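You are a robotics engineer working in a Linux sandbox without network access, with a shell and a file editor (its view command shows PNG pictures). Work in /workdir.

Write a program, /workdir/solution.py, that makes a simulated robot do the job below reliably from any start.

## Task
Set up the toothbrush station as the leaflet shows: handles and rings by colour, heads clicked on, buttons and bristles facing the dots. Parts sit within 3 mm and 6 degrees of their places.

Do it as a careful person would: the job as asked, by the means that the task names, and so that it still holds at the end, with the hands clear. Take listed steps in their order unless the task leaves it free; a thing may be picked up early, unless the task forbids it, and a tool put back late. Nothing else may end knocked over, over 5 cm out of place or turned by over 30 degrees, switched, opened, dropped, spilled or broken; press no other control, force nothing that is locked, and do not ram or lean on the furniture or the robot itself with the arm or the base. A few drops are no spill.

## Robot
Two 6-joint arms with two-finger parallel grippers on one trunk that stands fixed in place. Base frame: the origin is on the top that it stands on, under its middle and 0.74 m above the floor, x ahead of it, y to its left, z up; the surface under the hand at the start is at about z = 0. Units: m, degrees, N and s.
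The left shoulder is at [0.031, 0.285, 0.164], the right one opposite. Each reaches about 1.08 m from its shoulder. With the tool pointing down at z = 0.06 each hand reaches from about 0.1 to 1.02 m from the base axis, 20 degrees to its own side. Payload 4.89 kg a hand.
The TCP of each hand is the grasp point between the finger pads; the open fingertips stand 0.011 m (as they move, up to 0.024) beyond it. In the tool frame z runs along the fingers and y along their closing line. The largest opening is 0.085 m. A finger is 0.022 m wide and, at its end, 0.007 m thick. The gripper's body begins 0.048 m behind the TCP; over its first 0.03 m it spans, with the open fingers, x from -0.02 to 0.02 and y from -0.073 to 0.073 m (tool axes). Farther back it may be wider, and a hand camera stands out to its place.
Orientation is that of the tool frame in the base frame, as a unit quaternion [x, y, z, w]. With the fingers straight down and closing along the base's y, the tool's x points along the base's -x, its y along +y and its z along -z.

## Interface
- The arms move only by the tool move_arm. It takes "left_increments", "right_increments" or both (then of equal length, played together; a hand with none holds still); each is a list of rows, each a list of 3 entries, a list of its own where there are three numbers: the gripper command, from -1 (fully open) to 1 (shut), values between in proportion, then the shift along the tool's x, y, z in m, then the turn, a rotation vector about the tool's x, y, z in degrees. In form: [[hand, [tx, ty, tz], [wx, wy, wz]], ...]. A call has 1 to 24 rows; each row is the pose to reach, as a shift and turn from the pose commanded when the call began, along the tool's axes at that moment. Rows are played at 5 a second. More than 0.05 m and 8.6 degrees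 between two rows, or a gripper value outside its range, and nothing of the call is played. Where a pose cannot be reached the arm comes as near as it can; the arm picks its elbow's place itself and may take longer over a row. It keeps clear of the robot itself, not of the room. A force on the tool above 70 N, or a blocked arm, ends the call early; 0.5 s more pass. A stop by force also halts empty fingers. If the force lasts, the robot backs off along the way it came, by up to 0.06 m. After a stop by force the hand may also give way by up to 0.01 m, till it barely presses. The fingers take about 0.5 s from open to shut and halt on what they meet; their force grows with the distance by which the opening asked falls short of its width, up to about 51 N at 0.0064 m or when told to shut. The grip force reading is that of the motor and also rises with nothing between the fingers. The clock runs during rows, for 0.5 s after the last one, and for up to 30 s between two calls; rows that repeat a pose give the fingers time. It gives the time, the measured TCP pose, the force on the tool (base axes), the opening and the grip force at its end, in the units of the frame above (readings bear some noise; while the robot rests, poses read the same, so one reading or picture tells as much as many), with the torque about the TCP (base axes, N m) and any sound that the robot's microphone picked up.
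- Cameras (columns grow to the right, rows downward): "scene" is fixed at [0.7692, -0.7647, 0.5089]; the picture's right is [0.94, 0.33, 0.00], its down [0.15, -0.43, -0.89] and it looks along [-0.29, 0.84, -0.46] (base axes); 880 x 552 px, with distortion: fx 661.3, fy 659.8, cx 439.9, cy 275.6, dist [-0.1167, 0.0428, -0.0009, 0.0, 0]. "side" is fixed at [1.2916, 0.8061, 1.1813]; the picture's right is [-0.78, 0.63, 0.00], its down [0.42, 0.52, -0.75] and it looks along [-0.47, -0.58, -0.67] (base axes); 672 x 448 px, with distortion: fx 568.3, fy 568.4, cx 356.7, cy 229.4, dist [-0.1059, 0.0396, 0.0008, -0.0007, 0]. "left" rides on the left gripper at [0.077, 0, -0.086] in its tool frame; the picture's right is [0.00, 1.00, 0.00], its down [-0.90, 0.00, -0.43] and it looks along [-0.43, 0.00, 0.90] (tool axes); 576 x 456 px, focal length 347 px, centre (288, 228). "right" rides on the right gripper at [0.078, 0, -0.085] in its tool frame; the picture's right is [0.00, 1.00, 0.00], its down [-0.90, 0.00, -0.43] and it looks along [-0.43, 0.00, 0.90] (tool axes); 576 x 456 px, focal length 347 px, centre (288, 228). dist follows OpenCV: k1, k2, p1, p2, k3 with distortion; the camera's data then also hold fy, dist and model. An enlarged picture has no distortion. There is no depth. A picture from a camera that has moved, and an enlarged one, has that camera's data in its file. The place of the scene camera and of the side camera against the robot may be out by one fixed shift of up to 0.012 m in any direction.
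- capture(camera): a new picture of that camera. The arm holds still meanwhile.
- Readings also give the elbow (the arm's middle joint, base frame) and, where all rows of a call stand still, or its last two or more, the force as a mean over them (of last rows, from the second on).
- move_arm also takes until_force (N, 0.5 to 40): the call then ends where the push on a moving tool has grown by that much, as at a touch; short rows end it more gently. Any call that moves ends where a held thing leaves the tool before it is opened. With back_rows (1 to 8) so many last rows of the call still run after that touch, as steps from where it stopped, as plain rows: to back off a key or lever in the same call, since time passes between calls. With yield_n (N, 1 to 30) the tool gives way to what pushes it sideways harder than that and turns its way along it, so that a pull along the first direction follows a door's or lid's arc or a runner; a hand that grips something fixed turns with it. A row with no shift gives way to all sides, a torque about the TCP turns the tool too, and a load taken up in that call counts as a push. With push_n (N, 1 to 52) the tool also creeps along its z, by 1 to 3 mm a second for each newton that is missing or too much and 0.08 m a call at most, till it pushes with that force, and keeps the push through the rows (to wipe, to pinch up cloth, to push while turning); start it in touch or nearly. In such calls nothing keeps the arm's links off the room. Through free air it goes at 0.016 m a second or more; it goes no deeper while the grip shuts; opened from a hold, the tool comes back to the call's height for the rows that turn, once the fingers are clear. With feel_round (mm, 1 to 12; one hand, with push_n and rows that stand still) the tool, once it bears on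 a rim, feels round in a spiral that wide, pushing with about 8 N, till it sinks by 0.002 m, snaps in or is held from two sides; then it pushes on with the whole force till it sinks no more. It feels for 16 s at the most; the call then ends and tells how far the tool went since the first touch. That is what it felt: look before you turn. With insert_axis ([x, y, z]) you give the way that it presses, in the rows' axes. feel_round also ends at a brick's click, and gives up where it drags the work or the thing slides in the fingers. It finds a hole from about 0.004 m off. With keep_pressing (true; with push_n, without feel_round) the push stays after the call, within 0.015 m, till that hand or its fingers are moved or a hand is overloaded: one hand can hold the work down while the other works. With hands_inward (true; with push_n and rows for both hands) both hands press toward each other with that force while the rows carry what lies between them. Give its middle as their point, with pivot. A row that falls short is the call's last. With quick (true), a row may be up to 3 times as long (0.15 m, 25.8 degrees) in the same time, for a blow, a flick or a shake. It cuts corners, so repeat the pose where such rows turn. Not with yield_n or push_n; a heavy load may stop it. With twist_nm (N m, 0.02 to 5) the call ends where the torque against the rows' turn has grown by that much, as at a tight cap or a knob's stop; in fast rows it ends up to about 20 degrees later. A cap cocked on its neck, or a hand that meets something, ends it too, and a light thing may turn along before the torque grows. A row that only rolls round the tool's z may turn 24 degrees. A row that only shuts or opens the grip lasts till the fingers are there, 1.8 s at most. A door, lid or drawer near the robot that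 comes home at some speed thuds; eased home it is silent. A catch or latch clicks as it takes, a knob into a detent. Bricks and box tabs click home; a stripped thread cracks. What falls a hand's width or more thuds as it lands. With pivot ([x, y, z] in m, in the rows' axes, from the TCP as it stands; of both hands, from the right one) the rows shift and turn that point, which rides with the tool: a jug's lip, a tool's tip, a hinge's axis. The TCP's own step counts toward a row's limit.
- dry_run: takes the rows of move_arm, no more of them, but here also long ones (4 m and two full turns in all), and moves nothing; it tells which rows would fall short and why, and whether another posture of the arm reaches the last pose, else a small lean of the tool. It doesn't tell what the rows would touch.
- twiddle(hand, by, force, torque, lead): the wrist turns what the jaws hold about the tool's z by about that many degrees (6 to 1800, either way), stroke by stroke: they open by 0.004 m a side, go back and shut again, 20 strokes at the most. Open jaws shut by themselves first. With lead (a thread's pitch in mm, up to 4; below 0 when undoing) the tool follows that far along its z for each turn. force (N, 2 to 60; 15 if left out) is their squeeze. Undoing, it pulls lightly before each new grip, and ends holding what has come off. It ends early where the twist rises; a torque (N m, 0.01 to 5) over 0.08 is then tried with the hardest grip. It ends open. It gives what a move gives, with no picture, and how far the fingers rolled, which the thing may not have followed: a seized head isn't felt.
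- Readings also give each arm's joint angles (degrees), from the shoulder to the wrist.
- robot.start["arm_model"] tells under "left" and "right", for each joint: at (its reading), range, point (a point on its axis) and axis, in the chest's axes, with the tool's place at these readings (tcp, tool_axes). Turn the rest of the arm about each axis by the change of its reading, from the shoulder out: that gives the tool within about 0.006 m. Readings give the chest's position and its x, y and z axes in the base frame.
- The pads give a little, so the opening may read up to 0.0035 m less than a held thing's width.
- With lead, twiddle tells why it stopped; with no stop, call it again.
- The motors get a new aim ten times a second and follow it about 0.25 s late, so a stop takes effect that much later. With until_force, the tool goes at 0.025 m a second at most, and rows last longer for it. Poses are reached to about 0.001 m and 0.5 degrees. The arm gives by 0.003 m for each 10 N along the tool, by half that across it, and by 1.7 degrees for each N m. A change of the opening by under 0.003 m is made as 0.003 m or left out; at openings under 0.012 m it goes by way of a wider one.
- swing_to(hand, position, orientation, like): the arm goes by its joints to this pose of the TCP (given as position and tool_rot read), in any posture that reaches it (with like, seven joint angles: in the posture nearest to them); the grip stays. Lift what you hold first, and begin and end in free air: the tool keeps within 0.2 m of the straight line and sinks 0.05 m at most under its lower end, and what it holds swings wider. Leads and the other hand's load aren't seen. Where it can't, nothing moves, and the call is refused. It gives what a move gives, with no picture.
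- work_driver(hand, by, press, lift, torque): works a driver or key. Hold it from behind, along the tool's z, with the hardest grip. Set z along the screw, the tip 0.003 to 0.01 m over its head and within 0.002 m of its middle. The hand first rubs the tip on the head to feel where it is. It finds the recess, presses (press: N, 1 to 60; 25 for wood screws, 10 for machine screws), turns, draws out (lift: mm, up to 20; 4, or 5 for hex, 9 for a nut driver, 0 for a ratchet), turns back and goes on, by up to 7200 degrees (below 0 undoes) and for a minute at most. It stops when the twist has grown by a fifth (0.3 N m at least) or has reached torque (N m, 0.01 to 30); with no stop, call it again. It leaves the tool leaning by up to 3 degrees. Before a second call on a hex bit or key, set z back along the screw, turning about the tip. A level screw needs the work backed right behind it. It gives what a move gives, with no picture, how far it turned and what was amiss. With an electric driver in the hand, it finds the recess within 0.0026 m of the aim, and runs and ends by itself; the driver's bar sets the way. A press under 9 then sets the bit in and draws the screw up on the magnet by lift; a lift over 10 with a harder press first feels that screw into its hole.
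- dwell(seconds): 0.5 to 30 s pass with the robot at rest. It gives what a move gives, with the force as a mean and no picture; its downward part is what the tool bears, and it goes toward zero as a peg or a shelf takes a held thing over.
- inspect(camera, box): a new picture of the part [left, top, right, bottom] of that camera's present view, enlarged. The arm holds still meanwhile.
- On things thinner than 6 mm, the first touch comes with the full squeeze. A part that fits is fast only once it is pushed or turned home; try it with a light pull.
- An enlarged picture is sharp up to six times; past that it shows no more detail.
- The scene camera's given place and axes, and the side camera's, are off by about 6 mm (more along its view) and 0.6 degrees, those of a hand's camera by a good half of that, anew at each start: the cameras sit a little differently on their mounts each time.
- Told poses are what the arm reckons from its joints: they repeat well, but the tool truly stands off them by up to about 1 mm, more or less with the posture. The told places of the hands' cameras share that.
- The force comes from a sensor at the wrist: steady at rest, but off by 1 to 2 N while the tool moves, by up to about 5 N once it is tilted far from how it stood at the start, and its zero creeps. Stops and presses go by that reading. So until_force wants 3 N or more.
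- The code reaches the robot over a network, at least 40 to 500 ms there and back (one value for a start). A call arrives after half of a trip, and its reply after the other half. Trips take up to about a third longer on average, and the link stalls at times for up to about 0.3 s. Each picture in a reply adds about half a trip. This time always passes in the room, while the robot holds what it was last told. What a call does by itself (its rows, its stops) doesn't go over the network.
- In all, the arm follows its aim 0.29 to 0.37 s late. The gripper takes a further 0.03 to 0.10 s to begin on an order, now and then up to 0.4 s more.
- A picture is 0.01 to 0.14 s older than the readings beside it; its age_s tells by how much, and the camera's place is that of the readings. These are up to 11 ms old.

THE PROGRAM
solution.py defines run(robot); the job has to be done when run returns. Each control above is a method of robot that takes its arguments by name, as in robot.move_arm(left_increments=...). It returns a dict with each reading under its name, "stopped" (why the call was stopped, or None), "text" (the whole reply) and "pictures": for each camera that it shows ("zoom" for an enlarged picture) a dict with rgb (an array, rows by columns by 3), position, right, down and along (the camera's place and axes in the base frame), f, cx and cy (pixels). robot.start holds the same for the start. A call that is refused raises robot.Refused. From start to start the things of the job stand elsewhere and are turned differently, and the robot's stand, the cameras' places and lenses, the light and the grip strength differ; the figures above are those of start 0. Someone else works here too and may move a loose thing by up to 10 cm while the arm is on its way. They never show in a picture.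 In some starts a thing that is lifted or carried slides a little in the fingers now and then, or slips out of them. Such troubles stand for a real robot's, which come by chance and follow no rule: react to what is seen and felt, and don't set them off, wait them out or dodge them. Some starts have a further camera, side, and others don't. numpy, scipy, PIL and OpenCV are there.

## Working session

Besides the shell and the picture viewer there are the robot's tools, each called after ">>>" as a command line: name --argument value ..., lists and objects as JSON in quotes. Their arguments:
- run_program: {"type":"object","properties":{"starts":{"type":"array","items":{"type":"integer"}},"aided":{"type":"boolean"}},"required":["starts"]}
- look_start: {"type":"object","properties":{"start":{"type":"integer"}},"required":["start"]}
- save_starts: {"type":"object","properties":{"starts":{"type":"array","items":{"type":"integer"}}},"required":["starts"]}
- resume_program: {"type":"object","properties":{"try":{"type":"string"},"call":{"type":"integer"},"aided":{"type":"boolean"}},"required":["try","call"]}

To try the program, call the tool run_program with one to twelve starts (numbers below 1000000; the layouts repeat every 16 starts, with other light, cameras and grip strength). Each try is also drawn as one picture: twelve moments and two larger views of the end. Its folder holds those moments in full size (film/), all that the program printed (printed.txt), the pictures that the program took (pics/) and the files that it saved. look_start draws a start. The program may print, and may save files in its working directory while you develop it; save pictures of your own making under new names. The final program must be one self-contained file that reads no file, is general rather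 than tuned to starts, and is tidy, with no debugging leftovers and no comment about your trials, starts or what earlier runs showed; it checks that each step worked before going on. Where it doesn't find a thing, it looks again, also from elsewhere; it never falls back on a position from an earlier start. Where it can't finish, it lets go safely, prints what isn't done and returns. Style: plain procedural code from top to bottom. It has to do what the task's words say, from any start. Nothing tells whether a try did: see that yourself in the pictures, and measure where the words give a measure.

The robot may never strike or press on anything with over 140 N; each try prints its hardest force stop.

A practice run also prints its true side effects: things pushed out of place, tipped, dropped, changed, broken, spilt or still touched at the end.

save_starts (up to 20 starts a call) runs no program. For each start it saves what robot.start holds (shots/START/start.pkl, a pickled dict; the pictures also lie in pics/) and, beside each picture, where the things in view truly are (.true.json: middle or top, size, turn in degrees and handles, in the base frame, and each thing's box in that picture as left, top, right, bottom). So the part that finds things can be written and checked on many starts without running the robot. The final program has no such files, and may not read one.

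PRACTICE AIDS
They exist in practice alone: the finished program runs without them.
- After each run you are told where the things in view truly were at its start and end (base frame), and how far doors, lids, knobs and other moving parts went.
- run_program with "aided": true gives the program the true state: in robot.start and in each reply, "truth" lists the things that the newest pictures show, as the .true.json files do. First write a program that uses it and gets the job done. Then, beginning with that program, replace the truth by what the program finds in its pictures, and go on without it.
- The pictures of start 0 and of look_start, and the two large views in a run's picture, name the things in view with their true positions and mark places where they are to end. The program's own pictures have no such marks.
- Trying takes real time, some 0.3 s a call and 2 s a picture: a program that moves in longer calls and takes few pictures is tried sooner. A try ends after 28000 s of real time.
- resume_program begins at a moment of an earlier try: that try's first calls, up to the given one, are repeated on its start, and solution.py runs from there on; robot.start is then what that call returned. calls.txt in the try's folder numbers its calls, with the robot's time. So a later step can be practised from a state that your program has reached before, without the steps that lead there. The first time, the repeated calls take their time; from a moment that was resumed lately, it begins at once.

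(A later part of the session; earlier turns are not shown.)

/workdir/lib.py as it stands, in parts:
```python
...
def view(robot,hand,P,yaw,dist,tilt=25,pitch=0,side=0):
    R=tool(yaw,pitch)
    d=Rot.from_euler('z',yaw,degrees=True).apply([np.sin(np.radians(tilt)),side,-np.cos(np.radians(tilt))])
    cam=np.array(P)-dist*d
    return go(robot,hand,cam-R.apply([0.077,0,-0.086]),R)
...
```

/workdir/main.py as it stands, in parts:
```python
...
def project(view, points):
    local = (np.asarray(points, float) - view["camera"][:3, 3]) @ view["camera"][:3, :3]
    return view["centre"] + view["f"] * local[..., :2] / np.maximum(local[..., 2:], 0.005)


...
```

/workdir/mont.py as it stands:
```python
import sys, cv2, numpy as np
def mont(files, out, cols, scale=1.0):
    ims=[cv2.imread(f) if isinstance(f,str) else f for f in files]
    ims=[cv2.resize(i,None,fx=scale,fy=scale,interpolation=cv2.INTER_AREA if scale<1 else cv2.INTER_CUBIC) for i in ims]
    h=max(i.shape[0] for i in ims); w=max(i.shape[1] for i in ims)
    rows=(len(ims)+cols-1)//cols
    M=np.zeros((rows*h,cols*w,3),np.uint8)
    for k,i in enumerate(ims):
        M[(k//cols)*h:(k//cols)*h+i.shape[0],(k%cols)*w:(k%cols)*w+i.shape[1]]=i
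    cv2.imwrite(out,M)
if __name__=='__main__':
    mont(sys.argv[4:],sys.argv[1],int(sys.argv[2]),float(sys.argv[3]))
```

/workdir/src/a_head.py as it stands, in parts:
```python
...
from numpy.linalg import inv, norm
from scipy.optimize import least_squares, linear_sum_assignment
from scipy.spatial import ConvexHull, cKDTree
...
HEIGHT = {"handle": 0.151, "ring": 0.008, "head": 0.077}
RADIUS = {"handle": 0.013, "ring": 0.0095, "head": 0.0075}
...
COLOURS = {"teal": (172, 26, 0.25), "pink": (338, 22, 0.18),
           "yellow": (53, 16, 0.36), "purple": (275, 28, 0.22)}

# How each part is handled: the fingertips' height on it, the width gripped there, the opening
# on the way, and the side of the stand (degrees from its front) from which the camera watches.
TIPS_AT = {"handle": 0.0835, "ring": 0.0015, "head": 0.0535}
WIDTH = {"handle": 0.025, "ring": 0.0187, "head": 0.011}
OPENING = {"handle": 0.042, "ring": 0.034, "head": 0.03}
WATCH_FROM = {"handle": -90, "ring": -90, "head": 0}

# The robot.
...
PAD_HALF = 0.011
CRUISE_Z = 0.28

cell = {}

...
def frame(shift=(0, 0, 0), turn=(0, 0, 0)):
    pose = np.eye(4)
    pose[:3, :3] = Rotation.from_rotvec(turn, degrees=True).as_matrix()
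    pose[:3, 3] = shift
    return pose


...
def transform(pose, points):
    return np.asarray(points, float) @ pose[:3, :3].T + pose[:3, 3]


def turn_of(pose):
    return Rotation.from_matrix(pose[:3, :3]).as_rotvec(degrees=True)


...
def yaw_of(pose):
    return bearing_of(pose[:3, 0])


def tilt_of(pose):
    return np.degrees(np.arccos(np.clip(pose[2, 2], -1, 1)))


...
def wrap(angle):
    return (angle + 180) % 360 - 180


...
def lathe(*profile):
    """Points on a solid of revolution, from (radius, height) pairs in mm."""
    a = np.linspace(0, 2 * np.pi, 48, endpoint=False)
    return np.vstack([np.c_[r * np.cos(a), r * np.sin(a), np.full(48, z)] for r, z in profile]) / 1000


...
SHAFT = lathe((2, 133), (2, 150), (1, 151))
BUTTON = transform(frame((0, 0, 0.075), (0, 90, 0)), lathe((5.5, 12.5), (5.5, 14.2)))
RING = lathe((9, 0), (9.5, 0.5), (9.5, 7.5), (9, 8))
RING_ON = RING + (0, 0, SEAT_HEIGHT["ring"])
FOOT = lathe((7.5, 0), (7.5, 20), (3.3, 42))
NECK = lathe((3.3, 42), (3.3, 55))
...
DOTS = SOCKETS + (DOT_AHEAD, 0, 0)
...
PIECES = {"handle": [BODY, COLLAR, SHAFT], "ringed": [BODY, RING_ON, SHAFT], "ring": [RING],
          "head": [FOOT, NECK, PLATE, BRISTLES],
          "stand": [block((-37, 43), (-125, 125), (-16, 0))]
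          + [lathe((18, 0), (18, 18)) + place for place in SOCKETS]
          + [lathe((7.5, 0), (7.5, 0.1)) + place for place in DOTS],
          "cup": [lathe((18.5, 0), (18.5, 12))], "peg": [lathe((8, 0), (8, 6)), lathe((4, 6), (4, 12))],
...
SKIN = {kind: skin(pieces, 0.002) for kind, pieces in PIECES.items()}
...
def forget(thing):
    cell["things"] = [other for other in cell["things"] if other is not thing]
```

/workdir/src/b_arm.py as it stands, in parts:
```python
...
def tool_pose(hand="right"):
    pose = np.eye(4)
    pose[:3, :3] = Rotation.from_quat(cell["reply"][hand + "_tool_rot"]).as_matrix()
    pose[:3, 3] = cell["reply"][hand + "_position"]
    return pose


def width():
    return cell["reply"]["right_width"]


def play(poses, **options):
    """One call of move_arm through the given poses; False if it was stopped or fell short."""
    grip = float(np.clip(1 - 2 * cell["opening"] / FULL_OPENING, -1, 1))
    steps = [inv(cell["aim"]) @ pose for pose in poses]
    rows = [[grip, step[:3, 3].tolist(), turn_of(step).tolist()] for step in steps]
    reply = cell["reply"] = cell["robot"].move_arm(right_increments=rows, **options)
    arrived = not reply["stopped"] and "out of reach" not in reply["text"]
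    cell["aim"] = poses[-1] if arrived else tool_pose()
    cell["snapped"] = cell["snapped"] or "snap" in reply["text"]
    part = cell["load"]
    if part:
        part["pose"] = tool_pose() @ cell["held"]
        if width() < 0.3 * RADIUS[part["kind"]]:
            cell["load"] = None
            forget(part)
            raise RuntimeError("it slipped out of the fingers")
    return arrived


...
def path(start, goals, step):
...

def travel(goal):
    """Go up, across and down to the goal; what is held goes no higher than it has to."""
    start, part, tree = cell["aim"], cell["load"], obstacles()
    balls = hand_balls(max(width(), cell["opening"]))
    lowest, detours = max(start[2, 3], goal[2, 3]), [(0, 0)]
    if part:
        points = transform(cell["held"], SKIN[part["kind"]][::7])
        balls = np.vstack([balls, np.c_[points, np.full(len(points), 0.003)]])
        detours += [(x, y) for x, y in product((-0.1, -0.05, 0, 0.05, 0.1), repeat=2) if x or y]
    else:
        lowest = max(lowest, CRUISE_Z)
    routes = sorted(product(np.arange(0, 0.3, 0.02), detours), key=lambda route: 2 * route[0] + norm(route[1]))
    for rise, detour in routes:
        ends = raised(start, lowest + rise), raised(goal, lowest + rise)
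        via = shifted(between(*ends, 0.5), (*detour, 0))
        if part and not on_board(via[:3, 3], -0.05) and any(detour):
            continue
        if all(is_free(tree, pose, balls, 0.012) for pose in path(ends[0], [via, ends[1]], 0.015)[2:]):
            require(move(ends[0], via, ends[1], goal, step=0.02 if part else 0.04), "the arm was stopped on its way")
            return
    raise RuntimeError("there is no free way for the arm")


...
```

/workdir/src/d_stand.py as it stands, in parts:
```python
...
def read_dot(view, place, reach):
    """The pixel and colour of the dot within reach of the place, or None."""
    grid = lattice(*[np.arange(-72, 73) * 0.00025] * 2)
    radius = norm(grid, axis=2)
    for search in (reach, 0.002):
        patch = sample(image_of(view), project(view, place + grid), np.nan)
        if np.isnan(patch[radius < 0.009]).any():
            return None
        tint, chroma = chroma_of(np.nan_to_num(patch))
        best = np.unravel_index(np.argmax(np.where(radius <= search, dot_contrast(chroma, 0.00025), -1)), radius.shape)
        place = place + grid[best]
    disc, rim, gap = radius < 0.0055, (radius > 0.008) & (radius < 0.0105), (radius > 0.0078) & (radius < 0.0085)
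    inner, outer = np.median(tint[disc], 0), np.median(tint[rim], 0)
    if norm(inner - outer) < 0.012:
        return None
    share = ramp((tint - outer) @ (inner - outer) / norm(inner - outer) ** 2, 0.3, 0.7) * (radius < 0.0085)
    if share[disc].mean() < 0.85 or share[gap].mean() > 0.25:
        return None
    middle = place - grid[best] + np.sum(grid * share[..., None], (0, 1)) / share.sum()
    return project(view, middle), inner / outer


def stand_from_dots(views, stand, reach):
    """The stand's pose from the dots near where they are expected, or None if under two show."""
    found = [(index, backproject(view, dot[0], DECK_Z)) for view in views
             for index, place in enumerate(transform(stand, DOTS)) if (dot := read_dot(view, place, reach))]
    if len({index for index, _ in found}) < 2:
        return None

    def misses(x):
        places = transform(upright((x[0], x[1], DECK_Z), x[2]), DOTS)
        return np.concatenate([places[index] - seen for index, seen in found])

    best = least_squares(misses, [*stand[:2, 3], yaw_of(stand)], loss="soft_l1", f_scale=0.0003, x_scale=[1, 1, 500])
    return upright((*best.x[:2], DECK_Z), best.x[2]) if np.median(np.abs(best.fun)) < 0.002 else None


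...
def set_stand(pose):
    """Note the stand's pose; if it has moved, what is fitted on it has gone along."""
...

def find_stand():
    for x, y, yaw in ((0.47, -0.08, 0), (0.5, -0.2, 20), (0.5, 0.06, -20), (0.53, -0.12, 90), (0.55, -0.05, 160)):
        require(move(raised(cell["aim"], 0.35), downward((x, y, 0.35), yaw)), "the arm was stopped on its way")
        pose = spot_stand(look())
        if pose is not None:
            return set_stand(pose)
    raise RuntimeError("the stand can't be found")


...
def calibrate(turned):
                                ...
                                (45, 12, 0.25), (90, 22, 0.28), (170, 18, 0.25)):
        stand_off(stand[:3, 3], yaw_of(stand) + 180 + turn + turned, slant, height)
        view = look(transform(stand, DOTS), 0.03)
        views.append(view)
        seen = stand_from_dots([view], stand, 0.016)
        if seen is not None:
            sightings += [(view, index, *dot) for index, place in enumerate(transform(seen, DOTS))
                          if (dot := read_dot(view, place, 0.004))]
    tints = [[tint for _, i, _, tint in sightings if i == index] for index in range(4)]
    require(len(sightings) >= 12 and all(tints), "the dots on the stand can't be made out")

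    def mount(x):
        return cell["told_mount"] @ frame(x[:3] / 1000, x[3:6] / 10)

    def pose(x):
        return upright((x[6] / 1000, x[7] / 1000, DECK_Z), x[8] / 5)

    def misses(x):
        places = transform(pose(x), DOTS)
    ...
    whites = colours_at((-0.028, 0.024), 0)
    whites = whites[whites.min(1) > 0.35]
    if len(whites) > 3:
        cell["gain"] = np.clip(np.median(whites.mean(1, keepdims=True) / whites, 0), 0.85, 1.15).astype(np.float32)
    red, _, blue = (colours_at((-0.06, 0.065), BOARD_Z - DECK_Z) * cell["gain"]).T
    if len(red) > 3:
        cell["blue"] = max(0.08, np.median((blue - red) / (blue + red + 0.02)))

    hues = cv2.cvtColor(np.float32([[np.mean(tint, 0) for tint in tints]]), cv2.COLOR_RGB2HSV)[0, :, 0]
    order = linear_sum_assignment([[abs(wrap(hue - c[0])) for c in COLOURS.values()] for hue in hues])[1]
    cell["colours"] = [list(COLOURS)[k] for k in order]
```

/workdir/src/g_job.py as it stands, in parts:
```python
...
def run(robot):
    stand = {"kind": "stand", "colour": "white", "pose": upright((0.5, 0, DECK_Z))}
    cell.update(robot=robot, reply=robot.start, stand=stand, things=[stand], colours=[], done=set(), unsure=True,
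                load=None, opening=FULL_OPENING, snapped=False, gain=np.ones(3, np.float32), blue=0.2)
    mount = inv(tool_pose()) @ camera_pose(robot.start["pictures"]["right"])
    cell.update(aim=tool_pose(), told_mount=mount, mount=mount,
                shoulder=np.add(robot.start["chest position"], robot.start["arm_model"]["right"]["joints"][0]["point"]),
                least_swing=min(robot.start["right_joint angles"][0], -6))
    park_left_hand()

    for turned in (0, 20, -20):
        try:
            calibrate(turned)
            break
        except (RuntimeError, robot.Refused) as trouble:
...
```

```bash
cd /workdir; python3 - <<'EOF'
import re
def sub(f,a,b):
    s=open(f).read(); assert s.count(a)==1,(f,a,s.count(a)); open(f,'w').write(s.replace(a,b))
sub('src/a_head.py','''# How each part is handled: the fingertips' height on it, the width gripped there, the opening
# on the way, and the side of the stand (degrees from its front) from which the camera watches.
TIPS_AT = {"handle": 0.0835, "ring": 0.0015, "head": 0.0535}
''','''# How each part is gripped: the fingertips' height on it, the width there and the opening on the way.
TIPS_AT = {"handle": 0.0835, "ring": 0.0015, "head": 0.0535}
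LYING_TIPS_AT = {"handle": 0.04, "ring": 0.002, "head": 0.01}
''')
sub('src/a_head.py','''WATCH_FROM = {"handle": -90, "ring": -90, "head": 0}
''','''
# How it is put on: the side from which the camera watches (degrees from the dots), and the
# heights over its seat at which it is lined up and at which it first meets the seat's edge.
WATCH_FROM = {"handle": -90, "ring": -90, "head": 0}
HOVER = {"handle": 0.045, "ring": 0.041, "head": 0.044}
ENTRY = {"handle": 0.018, "ring": 0.008, "head": 0.018}
ATTEMPTS = 8
''')
sub('src/a_head.py','CRUISE_Z = 0.28\n','CRUISE_Z = 0.28\nUP = np.array([0.0, 0.0, 1.0])\n')
sub('src/a_head.py','''BUTTON = transform(frame((0, 0, 0.075), (0, 90, 0)), lathe((5.5, 12.5), (5.5, 14.2)))
''','''BUTTON, BUTTON_FACE, BUTTON_BAND = (transform(frame((0, 0, 0.075), (0, 90, 0)), lathe(*profile)) for profile in
                                    (((5.5, 12.5), (5.5, 14.2)), ((2, 14.2), (4, 14.2)), ((7.8, 12),)))
''')
sub('src/a_head.py','''FOOT = lathe(''','''COLLAR_WALL = lathe((5.5, 128.5))[np.arange(-5, 6)]
OVER_RING = lathe((8.5, 138.5))[[19, 20, 21, 27, 28, 29]]
FOOT = lathe(''')
sub('src/b_arm.py','''        if width() < 0.3 * RADIUS[part["kind"]]:''','''        if "left the tool" in reply["text"] or width() < 0.7 * cell["gripped"]:''')
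sub('src/b_arm.py','''def travel(goal):
    """Go up, across and down to the goal; what is held goes no higher than it has to."""''','''def travel(goal, descend=True):
    """Go up, across and down to the goal; what is held goes no higher than it has to, with room to slide."""''')
sub('src/b_arm.py','''        points = transform(cell["held"], SKIN[part["kind"]][::7])
''','''        points = transform(cell["held"], np.vstack([SKIN[part["kind"]][::7] - sag * UP for sag in (0, 0.012)]))
''')
sub('src/b_arm.py','''            require(move(ends[0], via, ends[1], goal, step=0.02 if part else 0.04), "the arm was stopped on its way")
            return
''','''            way = [ends[0], via, ends[1]] + [goal] * descend
            return require(move(*way, step=0.02 if part else 0.04), "the arm was stopped on its way")
''')
sub('src/d_stand.py','''        if pose is not None:
            return set_stand(pose)
''','''        if pose is not None:
            return pose
''')
sub('src/d_stand.py','''    find_stand()
    stand = cell["stand"]["pose"]
''','''    stand = find_stand()
''')
sub('src/d_stand.py','''    """The pixel and colour of the dot within reach of the place, or None."""''','''    """The pixel of the dot within reach of the place and the name of its colour, or None."""''')
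sub('src/d_stand.py','''    return project(view, middle), inner / outer
''','''    hue = cv2.cvtColor(np.float32([[inner / outer]]), cv2.COLOR_RGB2HSV)[0, 0, 0]
    return project(view, middle), min(COLOURS, key=lambda colour: abs(wrap(hue - COLOURS[colour][0])))
''')
sub('src/d_stand.py','''             for index, place in enumerate(transform(stand, DOTS)) if (dot := read_dot(view, place, reach))]
    if len({''','''             for index, place in enumerate(transform(stand, DOTS))
             if (dot := read_dot(view, place, reach)) and cell["colours"][index] in (None, dot[1])]
    if len({''')
sub('src/d_stand.py','''    tints = [[tint for _, i, _, tint in sightings if i == index] for index in range(4)]
    require(len(sightings) >= 12 and all(tints), "the dots on the stand can't be made out")
''','''    votes = np.array([[sum((i, name) == (index, colour) for _, i, _, name in sightings) for colour in COLOURS]
                      for index in range(4)])
    require(len(sightings) >= 12 and len(set(votes.argmax(1))) == 4, "the dots on the stand can't be made out")
''')
sub('src/d_stand.py','''
    hues = cv2.cvtColor(np.float32([[np.mean(tint, 0) for tint in tints]]), cv2.COLOR_RGB2HSV)[0, :, 0]
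    order = linear_sum_assignment([[abs(wrap(hue - c[0])) for c in COLOURS.values()] for hue in hues])[1]
    cell["colours"] = [list(COLOURS)[k] for k in order]

''','''    cell["colours"] = [list(COLOURS)[k] for k in votes.argmax(1)]


''')
sub('src/a_head.py','least_squares, linear_sum_assignment','least_squares')
sub('src/g_job.py','["right"]["joints"][0]["point"])','["right"]["point"][0])')
sub('src/g_job.py','colours=[], ','colours=[None] * 4, ')
EOF
for f in src/*.py; do python3 - "$f" <<'EOF'
import sys
f=sys.argv[1]; s=open(f).read().rstrip('\n')
open(f,'w').write(s+('\n' if 'g_job' in f else '\n\n\n'))
EOF
done
cat > debug.py <<'EOF'


# ======== practice-only logging ========
import pickle as _pk, time as _time, sys as _sys
_log = open("dbg.txt", "w")
_fits, _views = [], []
def _p(*a):
    print(*a, file=_log, flush=True)
def _ps(T):
    return "[%.1f %.1f %.1f] yaw %.1f tilt %.1f" % (*(T[:3, 3] * 1e3), yaw_of(T), tilt_of(T))
_make_view, _fit, _play, _run, _require, _explain, _move = make_view, fit, play, run, require, explain, move
def _snap():
    return {k: ([dict(t) for t in v] if k == "things" else dict(v) if k == "stand" else v) for k, v in cell.items()
            if k in ("things", "stand", "board", "colours", "blue", "gain", "mount", "told_mount", "held", "shoulder", "least_swing")}
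def make_view(picture):
    v = _make_view(picture); v["id"] = len(_views); v["truth"] = cell.get("_truth"); v["state"] = _snap(); _views.append(v)
    v["who"] = _sys._getframe(2).f_code.co_name
    if len(_views) > 12: _views[-12]["maps"].clear()
    return v
_NAME = {"handle": "toothbrush handle", "ringed": "toothbrush handle", "ring": "marker ring", "head": "brush head"}
def _truth_near(views, kind, T):
    mid = transform(T, (0.002 * (kind == "head"), 0, HEIGHT.get(kind, 0.151) / 2))
    ts = [t for v in views[::-1] for t in (v.get("truth") or []) if t["name"] == _NAME[kind]]
    if not ts: return ""
    t = min(ts, key=lambda t: norm(np.array(t["centre"]) - mid))
    return "| err %s dyaw %.1f tilt %s" % (np.round((mid - t["centre"]) * 1e3, 1), wrap(yaw_of(T) - t["yaw"] + 90), t["tilt"])
def fit(views, part, pose, slack, *a, **k):
    T, q = _fit(views, part, pose, slack, *a, **k)
    f = _sys._getframe(1)
    who = f.f_code.co_name if f.f_code.co_name[0] != "<" else f.f_back.f_code.co_name
    _fits.append((who, [v["id"] for v in views], dict(part), pose, slack, a, k, T, q))
    D = inv(pose) @ T
    if who != "fit_loose":
        _p("  fit#%d %s v%s %s %s q=%.2f %s d=%s r=%s %s" % (len(_fits) - 1, who, [v["id"] for v in views], k.get("kind", part["kind"]), part["colour"], q, _ps(T), np.round(D[:3, 3] * 1e3, 1), np.round(turn_of(D), 1), _truth_near(views, part["kind"], T)))
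    return T, q
def explain(views, view, kind, colour, pixels):
    s, part = _explain(views, view, kind, colour, pixels)
    _p("  explain v%d %s %s n=%d score=%.2f %s %s" % (view["id"], kind, colour, len(pixels), s, _ps(part["pose"]), _truth_near(views, kind, part["pose"]) if s > 0.3 else ""))
    return s, part
def require(c, trouble):
    if not c: _p("!! FAIL", _sys._getframe(1).f_code.co_name, trouble)
    _require(c, trouble)
def play(poses, **o):
    try:
        return _play(poses, **o)
    except RuntimeError as e:
        _p("!! FAIL play", e); raise
    finally:
        r = cell["reply"]
        extra = [l[:70] for l in r["text"].split("\n") if not l.startswith(("left_", "right_", "chest", "time", "left joints", "right joints"))]
        _p("  t%.0f %s lean %.0f roll %.0f sw %.0f F%s w%.1f %s %s" % (r["time"], np.round(np.array(r["right_position"]) * 1e3, 1), 180 - tilt_of(tool_pose()), r["right_joint angles"][6], r["right_joint angles"][0], r["right_contact_force"], r["right_width"] * 1e3, o or "", extra or ""))
_DROPS = __DROPS__
_count = {}
def move(*goals, **o):
    part = cell["load"]
    f = _sys._getframe(1)
    if part and f.f_code.co_name == "travel" and f.f_back.f_code.co_name == "fit_on":
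        _count[part["kind"]] = n = _count.get(part["kind"], 0) + 1
        rnd = np.random.default_rng(int(1e4 * cell["robot"].start["right_position"][0]) * 100 + n + 30 * len(part["kind"]))
        if rnd.random() < _DROPS.get(part["kind"], 0) and _count.get("x" + part["kind"], 0) < 2:
            _count["x" + part["kind"]] = _count.get("x" + part["kind"], 0) + 1
            poses = path(cell["aim"], goals, 0.02)
            poses = poses[:max(2, int(len(poses) * rnd.uniform(0.2, 1)))]
            for k in range(0, len(poses) - 3, 20): play(poses[k:min(k + 20, len(poses) - 3)])
            _p("** INJECTED DROP", part["kind"], part["colour"]); print("injected drop", part["kind"], part["colour"])
            cell["load"], cell["opening"] = None, 0.06
            play(poses[-3:]); forget(part); cell["opening"] = 0.0
            raise RuntimeError("it slipped out of the fingers")
    return _move(*goals, **o)
def _trace(name):
    f = globals()[name]
    def g(*a, **k):
        _p(">", name, *[x for x in a if isinstance(x, (str, int))], "cpu %.0f" % _time.process_time())
        out = f(*a, **k)
        if out is not None:
            _p("<", name, _ps(out) if isinstance(out, np.ndarray) and out.shape == (4, 4) else out if isinstance(out, (bool, str, float, int, np.bool_, np.number)) else "")
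        return out
    globals()[name] = g
for _n in ("calibrate", "find_stand", "survey", "look_closer", "pick", "choose_grip", "set_down", "fit_on", "choose_turn", "goes_on", "button_angle", "regrip",
           "finish_handle", "finish_ring", "finish_head", "do_step", "let_go", "stand_from_dots"):
    _trace(_n)
class _Spy:
    def __init__(s, r): s.r = r
    def __getattr__(s, n):
        f = getattr(s.r, n)
        if n not in ("capture", "inspect"): return f
        def g(**k):
            out = f(**k); cell["_truth"] = out.get("truth"); return out
        return g
def run(robot):
    try:
        _run(_Spy(robot))
    finally:
        D = inv(cell["told_mount"]) @ cell["mount"]; _p("mount", np.round(D[:3, 3] * 1e3, 2), np.round(turn_of(D), 2), cell["gain"], cell["blue"])
        _p("cpu", _time.process_time())
        for v in _views:
            v["maps"] = {}; v["rgb"] = cv2.imencode(".jpg", v["rgb"], [cv2.IMWRITE_JPEG_QUALITY, 97, cv2.IMWRITE_JPEG_SAMPLING_FACTOR, cv2.IMWRITE_JPEG_SAMPLING_FACTOR_444])[1]
        _pk.dump((_views, _fits, _snap()), open("dbg.pkl", "wb"))
EOF
cat > build.sh <<'EOF'
# usage: build.sh [drops dict] | final
cd /workdir; cat src/*.py > main.py
if [ "$1" = final ]; then cp main.py solution.py; else
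python3 - "$1" <<'P'
import sys
open('solution.py','w').write(open('main.py').read()+open('debug.py').read().replace('__DROPS__',sys.argv[1] or '{}'))
P
fi
python3 -m py_compile solution.py && wc -l main.py
EOF
cat > an.py <<'EOF'
import pickle, numpy as np, cv2, sys
import main as m
from mont import mont
def load(run):
    a,b=run.split('/')
    V,F,C=pickle.load(open(f'runs/{int(a):03d}_start{b}/dbg.pkl','rb'))
    for v in V: v['rgb']=cv2.imdecode(v['rgb'],1)
    m.cell.update(C); m.cell['load']=None
    return V,F,C
def state(v):
    s=v['state']; m.cell.update(s); m.cell['things']=list(s['things']); m.cell['stand']=m.cell['things'][0]; m.cell['load']=None
def same(part):
    """the thing in the present state that stands for this part"""
    c=[t for t in m.cell['things'] if t['kind']==part['kind'] and t['colour']==part['colour']]
    t=min(c,key=lambda t:np.linalg.norm(t['pose'][:3,3]-part['pose'][:3,3])) if c else None
    return t if t is not None and np.linalg.norm(t['pose'][:3,3]-part['pose'][:3,3])<0.03 else part
def bgr(v): return np.ascontiguousarray(v['rgb'][...,::-1])
def draw(v,kind,T,col=(0,0,255),im=None):
    im=bgr(v) if im is None else im
    for p in {'button':[m.BUTTON]}.get(kind) or m.PIECES[kind]:
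        h=cv2.convexHull(m.project(v,m.transform(T,p)).astype(np.float32))
        cv2.polylines(im,[np.round(h*16).astype(np.int32)],True,col,1,cv2.LINE_AA,4)
    return im
def label(im,t):
    cv2.putText(im,t,(4,18),0,0.6,(0,0,0),3); cv2.putText(im,t,(4,18),0,0.6,(255,255,255),1); return im
def show_fits(run,ids,out='m1.png',cols=4,scale=0.75):
    V,F,C=load(run); ims=[]
    for i in ids:
        who,vs,part,p0,slack,a,k,T,q=F[i]; kind=k.get('kind',part['kind'])
        for j in vs: ims.append(label(draw(V[j],kind,T),f'#{i} v{j} {who} {kind} q={q:.2f}'))
    mont(ims,out,cols,scale)
def show_views(run,ids,out='m1.png',cols=4,scale=0.75):
    V,F,C=load(run); mont([label(bgr(V[j]),f'v{j} {V[j].get("who","")}') for j in ids],out,cols,scale)
EOF
bash build.sh; python3 -m pyflakes main.py 2>&1 | head; python3 -V
```

```text
1371 main.py
python3.13: No module named pyflakes
Python 3.13.15
```

>>> run_program --starts '[3]' --aided true

```text
start 3: the program ran to its end; ended at 4478 s after 2137 calls; force stops 0; side effects: none; picture: runs/012_start3/film.png
truly, at the start (base frame, m): charging stand middle [0.537, -0.121, 0.025], turned 91.0 degrees; toothbrush handle middle [0.546, -0.411, 0.084], turned 116.0 degrees; marker ring middle [0.393, -0.152, 0.018], turned 91.0 degrees; toothbrush handle middle [0.436, -0.412, 0.084], turned 51.0 degrees; marker ring middle [0.391, -0.04, 0.018], turned 91.0 degrees; toothbrush handle middle [0.545, -0.336, 0.084], turned 91.0 degrees; marker ring middle [0.393, -0.208, 0.018], turned 91.0 degrees; toothbrush handle middle [0.435, -0.337, 0.084], turned 146.0 degrees; marker ring middle [0.392, -0.096, 0.018], turned 91.0 degrees; brush head middle [0.556, 0.079, 0.047], turned 91.0 degrees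; brush head middle [0.555, 0.154, 0.047], turned 91.0 degrees; brush head middle [0.456, 0.078, 0.047], turned 91.0 degrees; brush head middle [0.455, 0.153, 0.047], turned 91.0 degrees; blue work board middle [0.507, -0.121, 0.01], turned 91.0 degrees; blue pyjama top middle [0.291, -0.592, 0.036], its own corners (two of the hem, then the upper outer ends) [[0.296, -0.671, 0.005], [0.286, -0.599, 0.005], [0.389, -0.543, 0.005], [0.214, -0.647, 0.005]], the middle of its top edge [0.312, -0.508, 0.009], 20% lying open; washing tub middle [0.3, -0.595, 0.042], turned 0.0 degrees
truly, at the end (base frame, m): charging stand middle [0.541, -0.119, 0.025], turned 91.0 degrees; toothbrush handle middle [0.536, -0.208, 0.1], turned 92.0 degrees; marker ring middle [0.536, -0.208, 0.153], turned 93.0 degrees; toothbrush handle middle [0.536, -0.148, 0.1], turned 87.0 degrees; marker ring middle [0.535, -0.148, 0.153], turned 82.0 degrees; toothbrush handle middle [0.536, -0.089, 0.1], turned 84.0 degrees; marker ring middle [0.536, -0.088, 0.153], turned 84.0 degrees; toothbrush handle middle [0.534, -0.028, 0.1], turned 91.0 degrees; marker ring middle [0.534, -0.028, 0.153], turned 63.0 degrees; brush head middle [0.522, 0.123, 0.016], turned 2.0 degrees; brush head middle [0.535, -0.148, 0.196], turned -92.0 degrees; brush head middle [0.536, -0.028, 0.196], turned 87.0 degrees; brush head middle [0.538, -0.089, 0.196], turned 85.0 degrees; peg middle [0.425, 0.4, 0.008], turned 80.0 degrees; peg tray middle [0.31, 0.41, 0.015], turned 90.0 degrees
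sh: it didn't stay in its place.
The ring of the pink brush: it didn't stay in its place.
The ring of the pink brush: its button doesn't face the dot.
The ring of the teal brush: it didn't stay in its place.
The head of the purple brush: it didn't stay in its place.
The head of the purple brush: the handle isn't in its socket.
While putting a part down: it slipped out of the fingers.
The handle of the purple brush: the fingers met something.
The handle of the purple brush: the fingers met something.
The handle of the purple brush: the fingers met something.
The ring of the purple brush: it can't be found.
The ring of the purple brush: it can't be found.
The ring of the purple brush: it can't be found.
The ring of the purple brush: it can't be found.
The ring of the purple brush: it can't be found.
The ring of the purple brush: it can't be found.
The head of the yellow brush: it didn't stay in its place.
The head of the yellow brush: the fingers didn't close on it as they should.
The head of the yellow brush: the fingers met something.
The head of the yellow brush: the fingers met something.
The head of the yellow brush: the fingers didn't close on it as they should.
The head of the yellow brush: it isn't where it was seen.
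The head of the yellow brush: the fingers met something.
The head of the yellow brush: the fingers met something.
The head of the pink brush: it didn't stay in its place.
The head of the pink brush: there is no free way for the arm.
The head of the pink brush: there is no free way for the arm.
The head of the pink brush: there is no free way for the arm.
The head of the pink brush: there is no free way for the arm.
The head of the pink brush: there is no free way for the arm.
The head of the pink brush: there is no free way for the arm.
The head of the pink brush: there is no free way for the arm.
The head of the teal brush: there is no free way for the arm.
The head of the teal brush: there is no free way for the arm.
The head of the teal brush: there is no free way for the arm.
The head of the teal brush: there is no free way for the arm.
The head of the teal brush: there is no free way for the arm.
The head of the teal brush: there is no free way for the arm.
The head of the teal brush: there is no free way for the arm.
The head of the teal brush: there is no free way for the arm.
Not done: the ring of the purple brush, the head of the teal brush, the head of the pink brush, the head of the yellow brush, the head of the purple brush.
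```

```bash
cd /workdir; cat runs/012_start3/printed.txt | head -30; grep -v "^  t[0-9]" runs/012_start3/dbg.txt | cut -c1-200 | sed -n 1,130p
```

```text
The ring of the purple brush: it didn't stay in its place.
The ring of the yellow brush: it didn't stay in its place.
The ring of the pink brush: it didn't stay in its place.
The ring of the pink brush: its button doesn't face the dot.
The ring of the teal brush: it didn't stay in its place.
The head of the purple brush: it didn't stay in its place.
The head of the purple brush: the handle isn't in its socket.
While putting a part down: it slipped out of the fingers.
The handle of the purple brush: the fingers met something.
The handle of the purple brush: the fingers met something.
The handle of the purple brush: the fingers met something.
The ring of the purple brush: it can't be found.
The ring of the purple brush: it can't be found.
The ring of the purple brush: it can't be found.
The ring of the purple brush: it can't be found.
The ring of the purple brush: it can't be found.
The ring of the purple brush: it can't be found.
The head of the yellow brush: it didn't stay in its place.
The head of the yellow brush: the fingers didn't close on it as they should.
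The head of the yellow brush: the fingers met something.
The head of the yellow brush: the fingers met something.
The head of the yellow brush: the fingers didn't close on it as they should.
The head of the yellow brush: it isn't where it was seen.
The head of the yellow brush: the fingers met something.
The head of the yellow brush: the fingers met something.
The head of the pink brush: it didn't stay in its place.
The head of the pink brush: there is no free way for the arm.
The head of the pink brush: there is no free way for the arm.
The head of the pink brush: there is no free way for the arm.
The head of the pink brush: there is no free way for the arm.
> calibrate 0 cpu 1
> find_stand cpu 1
> stand_from_dots cpu 1
< stand_from_dots [534.0 -118.9 24.0] yaw 0.6 tilt 0.0
< find_stand [534.0 -118.9 24.0] yaw 0.6 tilt 0.0
> stand_from_dots cpu 1
< stand_from_dots [533.1 -122.8 24.0] yaw 0.7 tilt 0.0
> stand_from_dots cpu 1
< stand_from_dots [533.5 -121.1 24.0] yaw 0.7 tilt 0.0
> stand_from_dots cpu 1
< stand_from_dots [534.1 -119.7 24.0] yaw 0.7 tilt 0.0
> stand_from_dots cpu 2
< stand_from_dots [534.1 -119.2 24.0] yaw 0.7 tilt 0.0
> stand_from_dots cpu 2
< stand_from_dots [532.7 -118.4 24.0] yaw 0.7 tilt 0.0
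> stand_from_dots cpu 2
< stand_from_dots [530.9 -118.8 24.0] yaw 0.7 tilt 0.0
> stand_from_dots cpu 2
< stand_from_dots [530.1 -121.2 24.0] yaw 0.7 tilt 0.0
> do_step handle 3 0 cpu 2
> survey handle purple cpu 2
> stand_from_dots cpu 2
< stand_from_dots [532.2 -120.9 24.0] yaw 0.9 tilt 0.0
  explain v10 handle teal n=1713 score=0.82 [547.2 -410.6 8.0] yaw 0.9 tilt 0.0 | err [ 1.2  0.4 -0.5] dyaw -25.1 tilt 0
  explain v8 handle teal n=324 score=0.12 [396.5 -131.0 -61.2] yaw 0.9 tilt 3.1 
  explain v9 handle teal n=290 score=0.06 [394.1 -116.3 -42.8] yaw 0.7 tilt 13.3 
  explain v11 handle teal n=269 score=0.05 [388.7 -152.2 30.1] yaw 1.4 tilt 17.1 
  explain v12 handle teal n=264 score=0.10 [380.4 -268.0 12.0] yaw -64.0 tilt 88.5 
  explain v10 handle teal n=251 score=0.06 [396.2 -151.2 28.6] yaw 0.8 tilt 5.4 
  explain v11 handle pink n=1965 score=0.77 [437.1 -412.2 8.0] yaw 0.9 tilt 0.0 | err [ 1.1 -0.2 -0.5] dyaw 39.9 tilt 0
  explain v11 handle pink n=274 score=0.08 [395.2 -61.9 -25.7] yaw 1.0 tilt 3.1 
  explain v8 handle pink n=257 score=0.07 [390.1 -11.6 -21.5] yaw 0.8 tilt 8.4 
  explain v12 handle pink n=247 score=0.04 [397.4 -85.4 -17.9] yaw 1.0 tilt 6.9 
  explain v10 handle yellow n=1835 score=0.79 [546.0 -335.2 8.0] yaw 0.9 tilt 0.0 | err [ 1.   0.8 -0.5] dyaw -0.1 tilt 0
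  explain v9 handle yellow n=291 score=0.05 [402.1 -191.2 19.1] yaw 1.3 tilt 8.6 
  explain v10 handle yellow n=259 score=0.08 [390.2 -207.4 28.5] yaw 1.1 tilt 10.4 
  explain v11 handle yellow n=253 score=0.11 [389.7 -207.8 26.3] yaw 0.8 tilt 6.5 
  explain v12 handle yellow n=251 score=0.09 [395.1 -229.3 -12.8] yaw 1.0 tilt 5.3 
  explain v10 handle purple n=2252 score=0.76 [435.7 -337.0 8.0] yaw 0.9 tilt 0.0 | err [ 0.7 -0.  -0.5] dyaw -55.1 tilt 0
  explain v8 handle purple n=287 score=0.04 [395.2 -74.8 -6.6] yaw 1.0 tilt 2.8 
  explain v11 handle purple n=260 score=0.05 [390.7 -122.7 -21.0] yaw 1.0 tilt 8.0 
  explain v9 handle purple n=245 score=0.05 [387.5 -95.4 28.5] yaw 0.8 tilt 5.9 
  explain v12 handle purple n=237 score=0.10 [396.9 -31.5 -106.2] yaw 91.0 tilt 53.4 
  explain v8 ring teal n=324 score=0.71 [393.0 -152.0 14.0] yaw 0.9 tilt 0.0 | err [-0.  0.  0.] dyaw -0.1 tilt 0
  explain v12 ring teal n=32 score=0.00 [281.7 -201.3 8.0] yaw 0.0 tilt 0.0 
  explain v11 ring pink n=274 score=0.69 [391.3 -39.9 14.0] yaw 0.9 tilt 0.0 | err [0.3 0.1 0. ] dyaw -0.1 tilt 0
  explain v12 ring pink n=91 score=0.00 [277.4 -180.6 8.0] yaw 0.0 tilt 0.0 
  explain v9 ring yellow n=291 score=0.79 [393.7 -207.9 14.0] yaw 0.9 tilt 0.0 | err [0.7 0.1 0. ] dyaw -0.1 tilt 0
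  explain v12 ring yellow n=112 score=0.00 [276.1 -161.8 8.0] yaw 0.0 tilt 0.0 
  explain v8 ring purple n=287 score=0.70 [392.2 -95.9 14.0] yaw 1.0 tilt 0.0 | err [0.2 0.1 0. ] dyaw -0.0 tilt 0
  explain v10 head white n=712 score=0.83 [453.4 153.2 8.0] yaw 3.0 tilt 0.0 | err [ 0.4  0.3 -0.5] dyaw 2.0 tilt 0
  explain v10 head white n=651 score=0.81 [553.1 154.5 8.0] yaw 3.2 tilt 0.0 | err [ 0.1  0.6 -0.5] dyaw 2.2 tilt 0
  explain v10 head white n=614 score=0.84 [454.5 78.1 8.0] yaw 2.1 tilt 0.0 | err [ 0.5  0.2 -0.5] dyaw 1.1 tilt 0
  explain v11 head white n=574 score=0.83 [554.3 79.5 8.0] yaw 2.5 tilt 0.0 | err [ 0.3  0.6 -0.5] dyaw 1.5 tilt 0
> pick cpu 9
> choose_grip cpu 9
< choose_grip [0.0 -0.0 107.6] yaw -0.0 tilt 180.0
  fit#66 pick v[13] handle purple q=0.92 [434.7 -336.4 8.0] yaw -89.1 tilt 0.0 d=[-0.6 -1.  -0. ] r=[ 0.  0. -0.] | err [-0.3  0.6 -0.5] dyaw -145.1 tilt 0
  fit#67 check_hold v[14] handle purple q=0.81 [434.5 -336.8 47.7] yaw -89.0 tilt 0.7 d=[0.7 0.2 0.2] r=[ 0.6 -0.2 -0. ] | err [-0.5  0.4  0.2] dyaw -145.0 tilt 1
  fit#68 check_hold v[14] handle purple q=0.59 [434.5 -335.8 44.9] yaw -89.0 tilt 1.0 d=[-0.3  0.2  4.3] r=[ 0.6  0.6 -0. ] | err [-0.4  0.3 -2.6] dyaw -145.0 tilt 1
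  fit#69 check_hold v[14] handle purple q=0.46 [434.5 -333.8 38.8] yaw -89.0 tilt 3.1 d=[-2.3  0.3  5.3] r=[ 0.6  2.9 -0. ] | err [-0.4 -0.7 -8.8] dyaw -145.0 tilt 1
  fit#70 check_hold v[14] handle purple q=0.46 [434.5 -331.8 32.9] yaw -89.0 tilt 4.9 d=[-4.3  0.3  6.3] r=[ 0.4  4.8 -0. ] | err [ -0.2  -1.1 -14.9] dyaw -145.0 tilt 1
  fit#71 check_hold v[14] handle purple q=0.41 [434.5 -330.0 27.7] yaw -89.0 tilt 6.4 d=[-6.1  0.3  8.2] r=[ 0.4  6.4 -0. ] | err [ -0.1  -1.5 -20.3] dyaw -145.0 tilt 1
  fit#72 check_hold v[14] handle purple q=0.39 [435.5 -328.9 24.4] yaw -88.9 tilt 6.0 d=[-7.2  1.4 11.8] r=[ 1.4  5.7 -0. ] | err [ -0.4   0.5 -23.5] dyaw -144.9 tilt 1
  fit#73 check_hold v[14] handle purple q=0.52 [433.8 -336.2 47.5] yaw -89.0 tilt 0.1 d=[ 0.1 -0.5  0. ] r=[-0. -0. -0.] | err [-0.4  0.7  0. ] dyaw -145.0 tilt 1
> fit_on 3 cpu 10
> choose_turn 3 handle cpu 10
< choose_turn -90
> stand_from_dots cpu 10
< stand_from_dots [532.6 -120.3 24.0] yaw 1.1 tilt 0.0
  fit#74 check_hold v[16] handle purple q=0.75 [531.4 -30.7 67.5] yaw -89.2 tilt 0.2 d=[-0.2  0.1 -0.3] r=[ 0.1 -0.   0. ] | err [-0.6  0.6 -0. ] dyaw -145.2 tilt 0
  fit#75 check_hold v[16] handle purple q=0.52 [531.4 -30.0 65.3] yaw -89.2 tilt 0.1 d=[-0.9  0.2  4.5] r=[ 0.1  0.1 -0. ] | err [-0.6  1.1 -2.2] dyaw -145.2 tilt 0
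  fit#76 check_hold v[16] handle purple q=0.50 [531.5 -28.4 60.4] yaw -89.2 tilt 1.9 d=[-2.5  0.2  6.6] r=[ 0.2  2.1 -0. ] | err [-0.7  0.1 -7.1] dyaw -145.2 tilt 0
  fit#77 check_hold v[16] handle purple q=0.45 [531.7 -26.5 54.7] yaw -89.2 tilt 3.6 d=[-4.3  0.5  7.9] r=[ 0.6  3.8 -0. ] | err [ -0.9  -0.3 -13. ] dyaw -145.2 tilt 0
  fit#78 check_hold v[16] handle purple q=0.42 [531.5 -29.4 42.9] yaw -89.2 tilt 0.8 d=[-1.5  0.2  3.1] r=[0.2 1.  0. ] | err [ -0.6   0.5 -24.6] dyaw -145.2 tilt 0
  fit#79 check_hold v[16] handle purple q=0.40 [531.4 -29.1 40.1] yaw -89.2 tilt 1.3 d=[-1.8  0.2  7.3] r=[0.1 1.5 0. ] | err [ -0.6   0.2 -27.5] dyaw -145.2 tilt 0
  fit#80 check_hold v[16] handle purple q=0.74 [531.4 -30.9 67.8] yaw -89.2 tilt 0.2 d=[-0.   0.1  0. ] r=[-0.  0.  0.] | err [-0.6  0.4  0.3] dyaw -145.2 tilt 0
> goes_on cpu 10
< goes_on True
> finish_handle 3 cpu 10
  fit#81 find_handle v[17] handle purple q=0.91 [531.4 -30.0 24.0] yaw 1.1 tilt 0.3 d=[0.6 0.2 0. ] r=[ 0.3  0.  -0. ] | err [ 0.5 -0.5 -0.5] dyaw -54.9 tilt 0
> button_angle cpu 10
  fit#82 button_angle v[17] button purple q=0.39 [531.4 -30.0 23.4] yaw 53.7 tilt 0.3 d=[ 0.   0.  -2.6] r=[0.  0.  2.8] | err [ 0.5 -0.5 -1.1] dyaw -2.3 tilt 0
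< button_angle 52.542867056989195
> regrip 3 handle cpu 10
< regrip 
  fit#83 find_handle v[18] handle purple q=0.96 [530.5 -29.6 24.0] yaw 1.1 tilt 0.3 d=[-0.9  0.5  0. ] r=[ 0.  0. -0.] | err [-0.4 -0.  -0.5] dyaw -1.9 tilt 0
> button_angle cpu 11
  fit#84 button_angle v[18] button purple q=0.85 [530.5 -29.6 21.7] yaw 5.8 tilt 0.3 d=[-0.  -0.  -0.3] r=[-0.  -0.   4.5] | err [-0.4 -0.  -2.8] dyaw 2.8 tilt 0
< button_angle 4.707091423858515
> regrip 3 handle cpu 11
< regrip 
  fit#85 find_handle v[19] handle purple q=0.97 [530.5 -29.5 24.0] yaw 1.1 tilt 0.4 d=[-0.   0.1  0. ] r=[ 0. -0.  0.] | err [-0.4  0.1 -0.5] dyaw 3.1 tilt 0
> button_angle cpu 11
  fit#86 button_angle v[19] button purple q=0.90 [530.5 -29.5 21.9] yaw -3.9 tilt 0.4 d=[ 0.   0.  -0.1] r=[ 0.   0.  -3.2] | err [-0.4  0.1 -2.6] dyaw -1.9 tilt 0
< button_angle -4.99793953443222
> regrip 3 handle cpu 11
< regrip 
  fit#87 find_handle v[20] handle purple q=0.98 [530.1 -30.6 24.0] yaw 1.1 tilt 0.3 d=[-0.4 -1.1  0. ] r=[-0.  0.  0.] | err [ 0.2  0.  -0.5] dyaw -1.9 tilt 0
> button_angle cpu 11
  fit#88 button_angle v[20] button purple q=0.83 [530.1 -30.6 21.9] yaw 0.8 tilt 0.3 d=[ 0.   0.  -0.1] r=[-0.  -0.  -0.4] | err [ 0.2  0.  -2.6] dyaw -2.2 tilt 0
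< button_angle -0.33704080606747766
< finish_handle True
> do_step handle 2 0 cpu 11
> pick cpu 11
> choose_grip cpu 11
< choose_grip [0.0 -0.0 107.6] yaw -0.0 tilt 180.0
  fit#89 pick v[21] handle yellow q=0.97 [544.6 -334.9 8.0] yaw -89.1 tilt 0.0 d=[-0.3 -1.4  0. ] r=[0. 0. 0.] | err [-0.4  1.1 -0.5] dyaw -90.1 tilt 0
  fit#90 check_hold v[22] handle yellow q=0.78 [544.4 -335.7 48.4] yaw -89.1 tilt 0.9 d=[0.9 0.5 0.4] r=[ 0.9 -0.2  0. ] | err [-0.8  0.5 -0.1] dyaw -90.1 tilt 1
  fit#91 check_hold v[22] handle yellow q=0.55 [544.3 -334.8 45.7] yaw -89.1 tilt 1.3 d=[-0.   0.5  4.7] r=[0.8 1.  0. ] | err [-0.7 -0.1 -2.8] dyaw -90.1 tilt 1
  fit#92 check_hold v[22] handle yellow q=0.54 [544.2 -333.9 43.0] yaw -89.1 tilt 1.8 d=[-0.9  0.4  9. ] r=[0.7 1.7 0. ] | err [-0.6 -0.2 -5.6] dyaw -90.1 tilt 1
  fit#93 check_hold v[22] handle yellow q=0.51 [544.2 -332.8 39.8] yaw -89.1 tilt 2.8 d=[-2.   0.4 12.8] r=[ 0.6  2.7 -0. ] | err [-0.5 -0.4 -8.8] dyaw -90.1 tilt 1
  fit#94 check_hold v[22] handle yellow q=0.46 [544.1 -332.1 37.6] yaw -89.1 tilt 3.3 d=[-2.7  0.3 17.6] r=[0.4 3.3 0. ] | err [ -0.4  -0.5 -11.1] dyaw -90.1 tilt 1
  fit#95 check_hold v[22] handle yellow q=0.32 [544.8 -335.5 18.8] yaw -89.1 tilt 1.0 d=[0.7 1.  5.9] r=[0.9 0.5 0. ] | err [ -0.3  -0.3 -29.7] dyaw -90.1 tilt 1
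  fit#96 check_hold v[22] handle yellow q=0.52 [543.9 -335.4 48.0] yaw -89.1 tilt 0.0 d=[0.6 0.  0. ] r=[-0.  0.  0.] | err [-0.1  0.5 -0.5] dyaw -90.1 tilt 1
> fit_on 2 cpu 12
> choose_turn 2 handle cpu 12
< choose_turn -90
> stand_from_dots cpu 12
< stand_from_dots [532.0 -120.1 24.0] yaw 1.0 tilt 0.0
  fit#97 check_hold v[24] handle yellow q=0.68 [532.2 -89.2 68.4] yaw -89.1 tilt 0.1 d=[-0.3 -0.1 -0.3] r=[-0.1 -0.  -0. ] | err [-0.9  0.7 -0.1] dyaw -90.1 tilt 0
  fit#98 check_hold v[24] handle yellow q=0.69 [532.2 -89.1 68.2] yaw -89.1 tilt 0.1 d=[-0.4 -0.1  6.5] r=[-0.1 -0.1 -0. ] | err [-0.9  0.9 -0.3] dyaw -90.1 tilt 0
  fit#99 check_hold v[24] handle yellow q=0.53 [532.3 -86.9 61.3] yaw -89.1 tilt 2.2 d=[-2.6 -0.   6.6] r=[-0.1  2.1 -0. ] | err [-0.8  0.2 -7.2] dyaw -90.1 tilt 0
  fit#100 check_hold v[24] handle yellow q=0.36 [532.1 -88.9 48.7] yaw -89.1 tilt 0.3 d=[-0.6 -0.2  1. ] r=[-0.2  0.2 -0. ] | err [ -0.8   0.7 -19.8] dyaw -90.1 tilt 0
  fit#101 check_hold v[24] handle yellow q=0.37 [532.0 -88.4 43.5] yaw -89.1 tilt 0.9 d=[-1.1 -0.4  2.8] r=[-0.3  0.8  0. ] | err [ -0.8   0.4 -25. ] dyaw -90.1 tilt 0
  fit#102 check_hold v[24] handle yellow q=0.35 [532.1 -87.1 39.4] yaw -89.1 tilt 2.2 d=[-2.4 -0.2  5.7] r=[-0.2  2.1  0. ] | err [ -0.8  -0.1 -29.1] dyaw -90.1 tilt 0
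  fit#103 check_hold v[24] handle yellow q=0.71 [532.3 -89.5 68.7] yaw -89.1 tilt 0.2 d=[-0. -0.  0.] r=[0. 0. 0.] | err [-0.9  0.4  0.2] dyaw -90.1 tilt 0
> goes_on cpu 12
< goes_on True
> finish_handle 2 cpu 12
```

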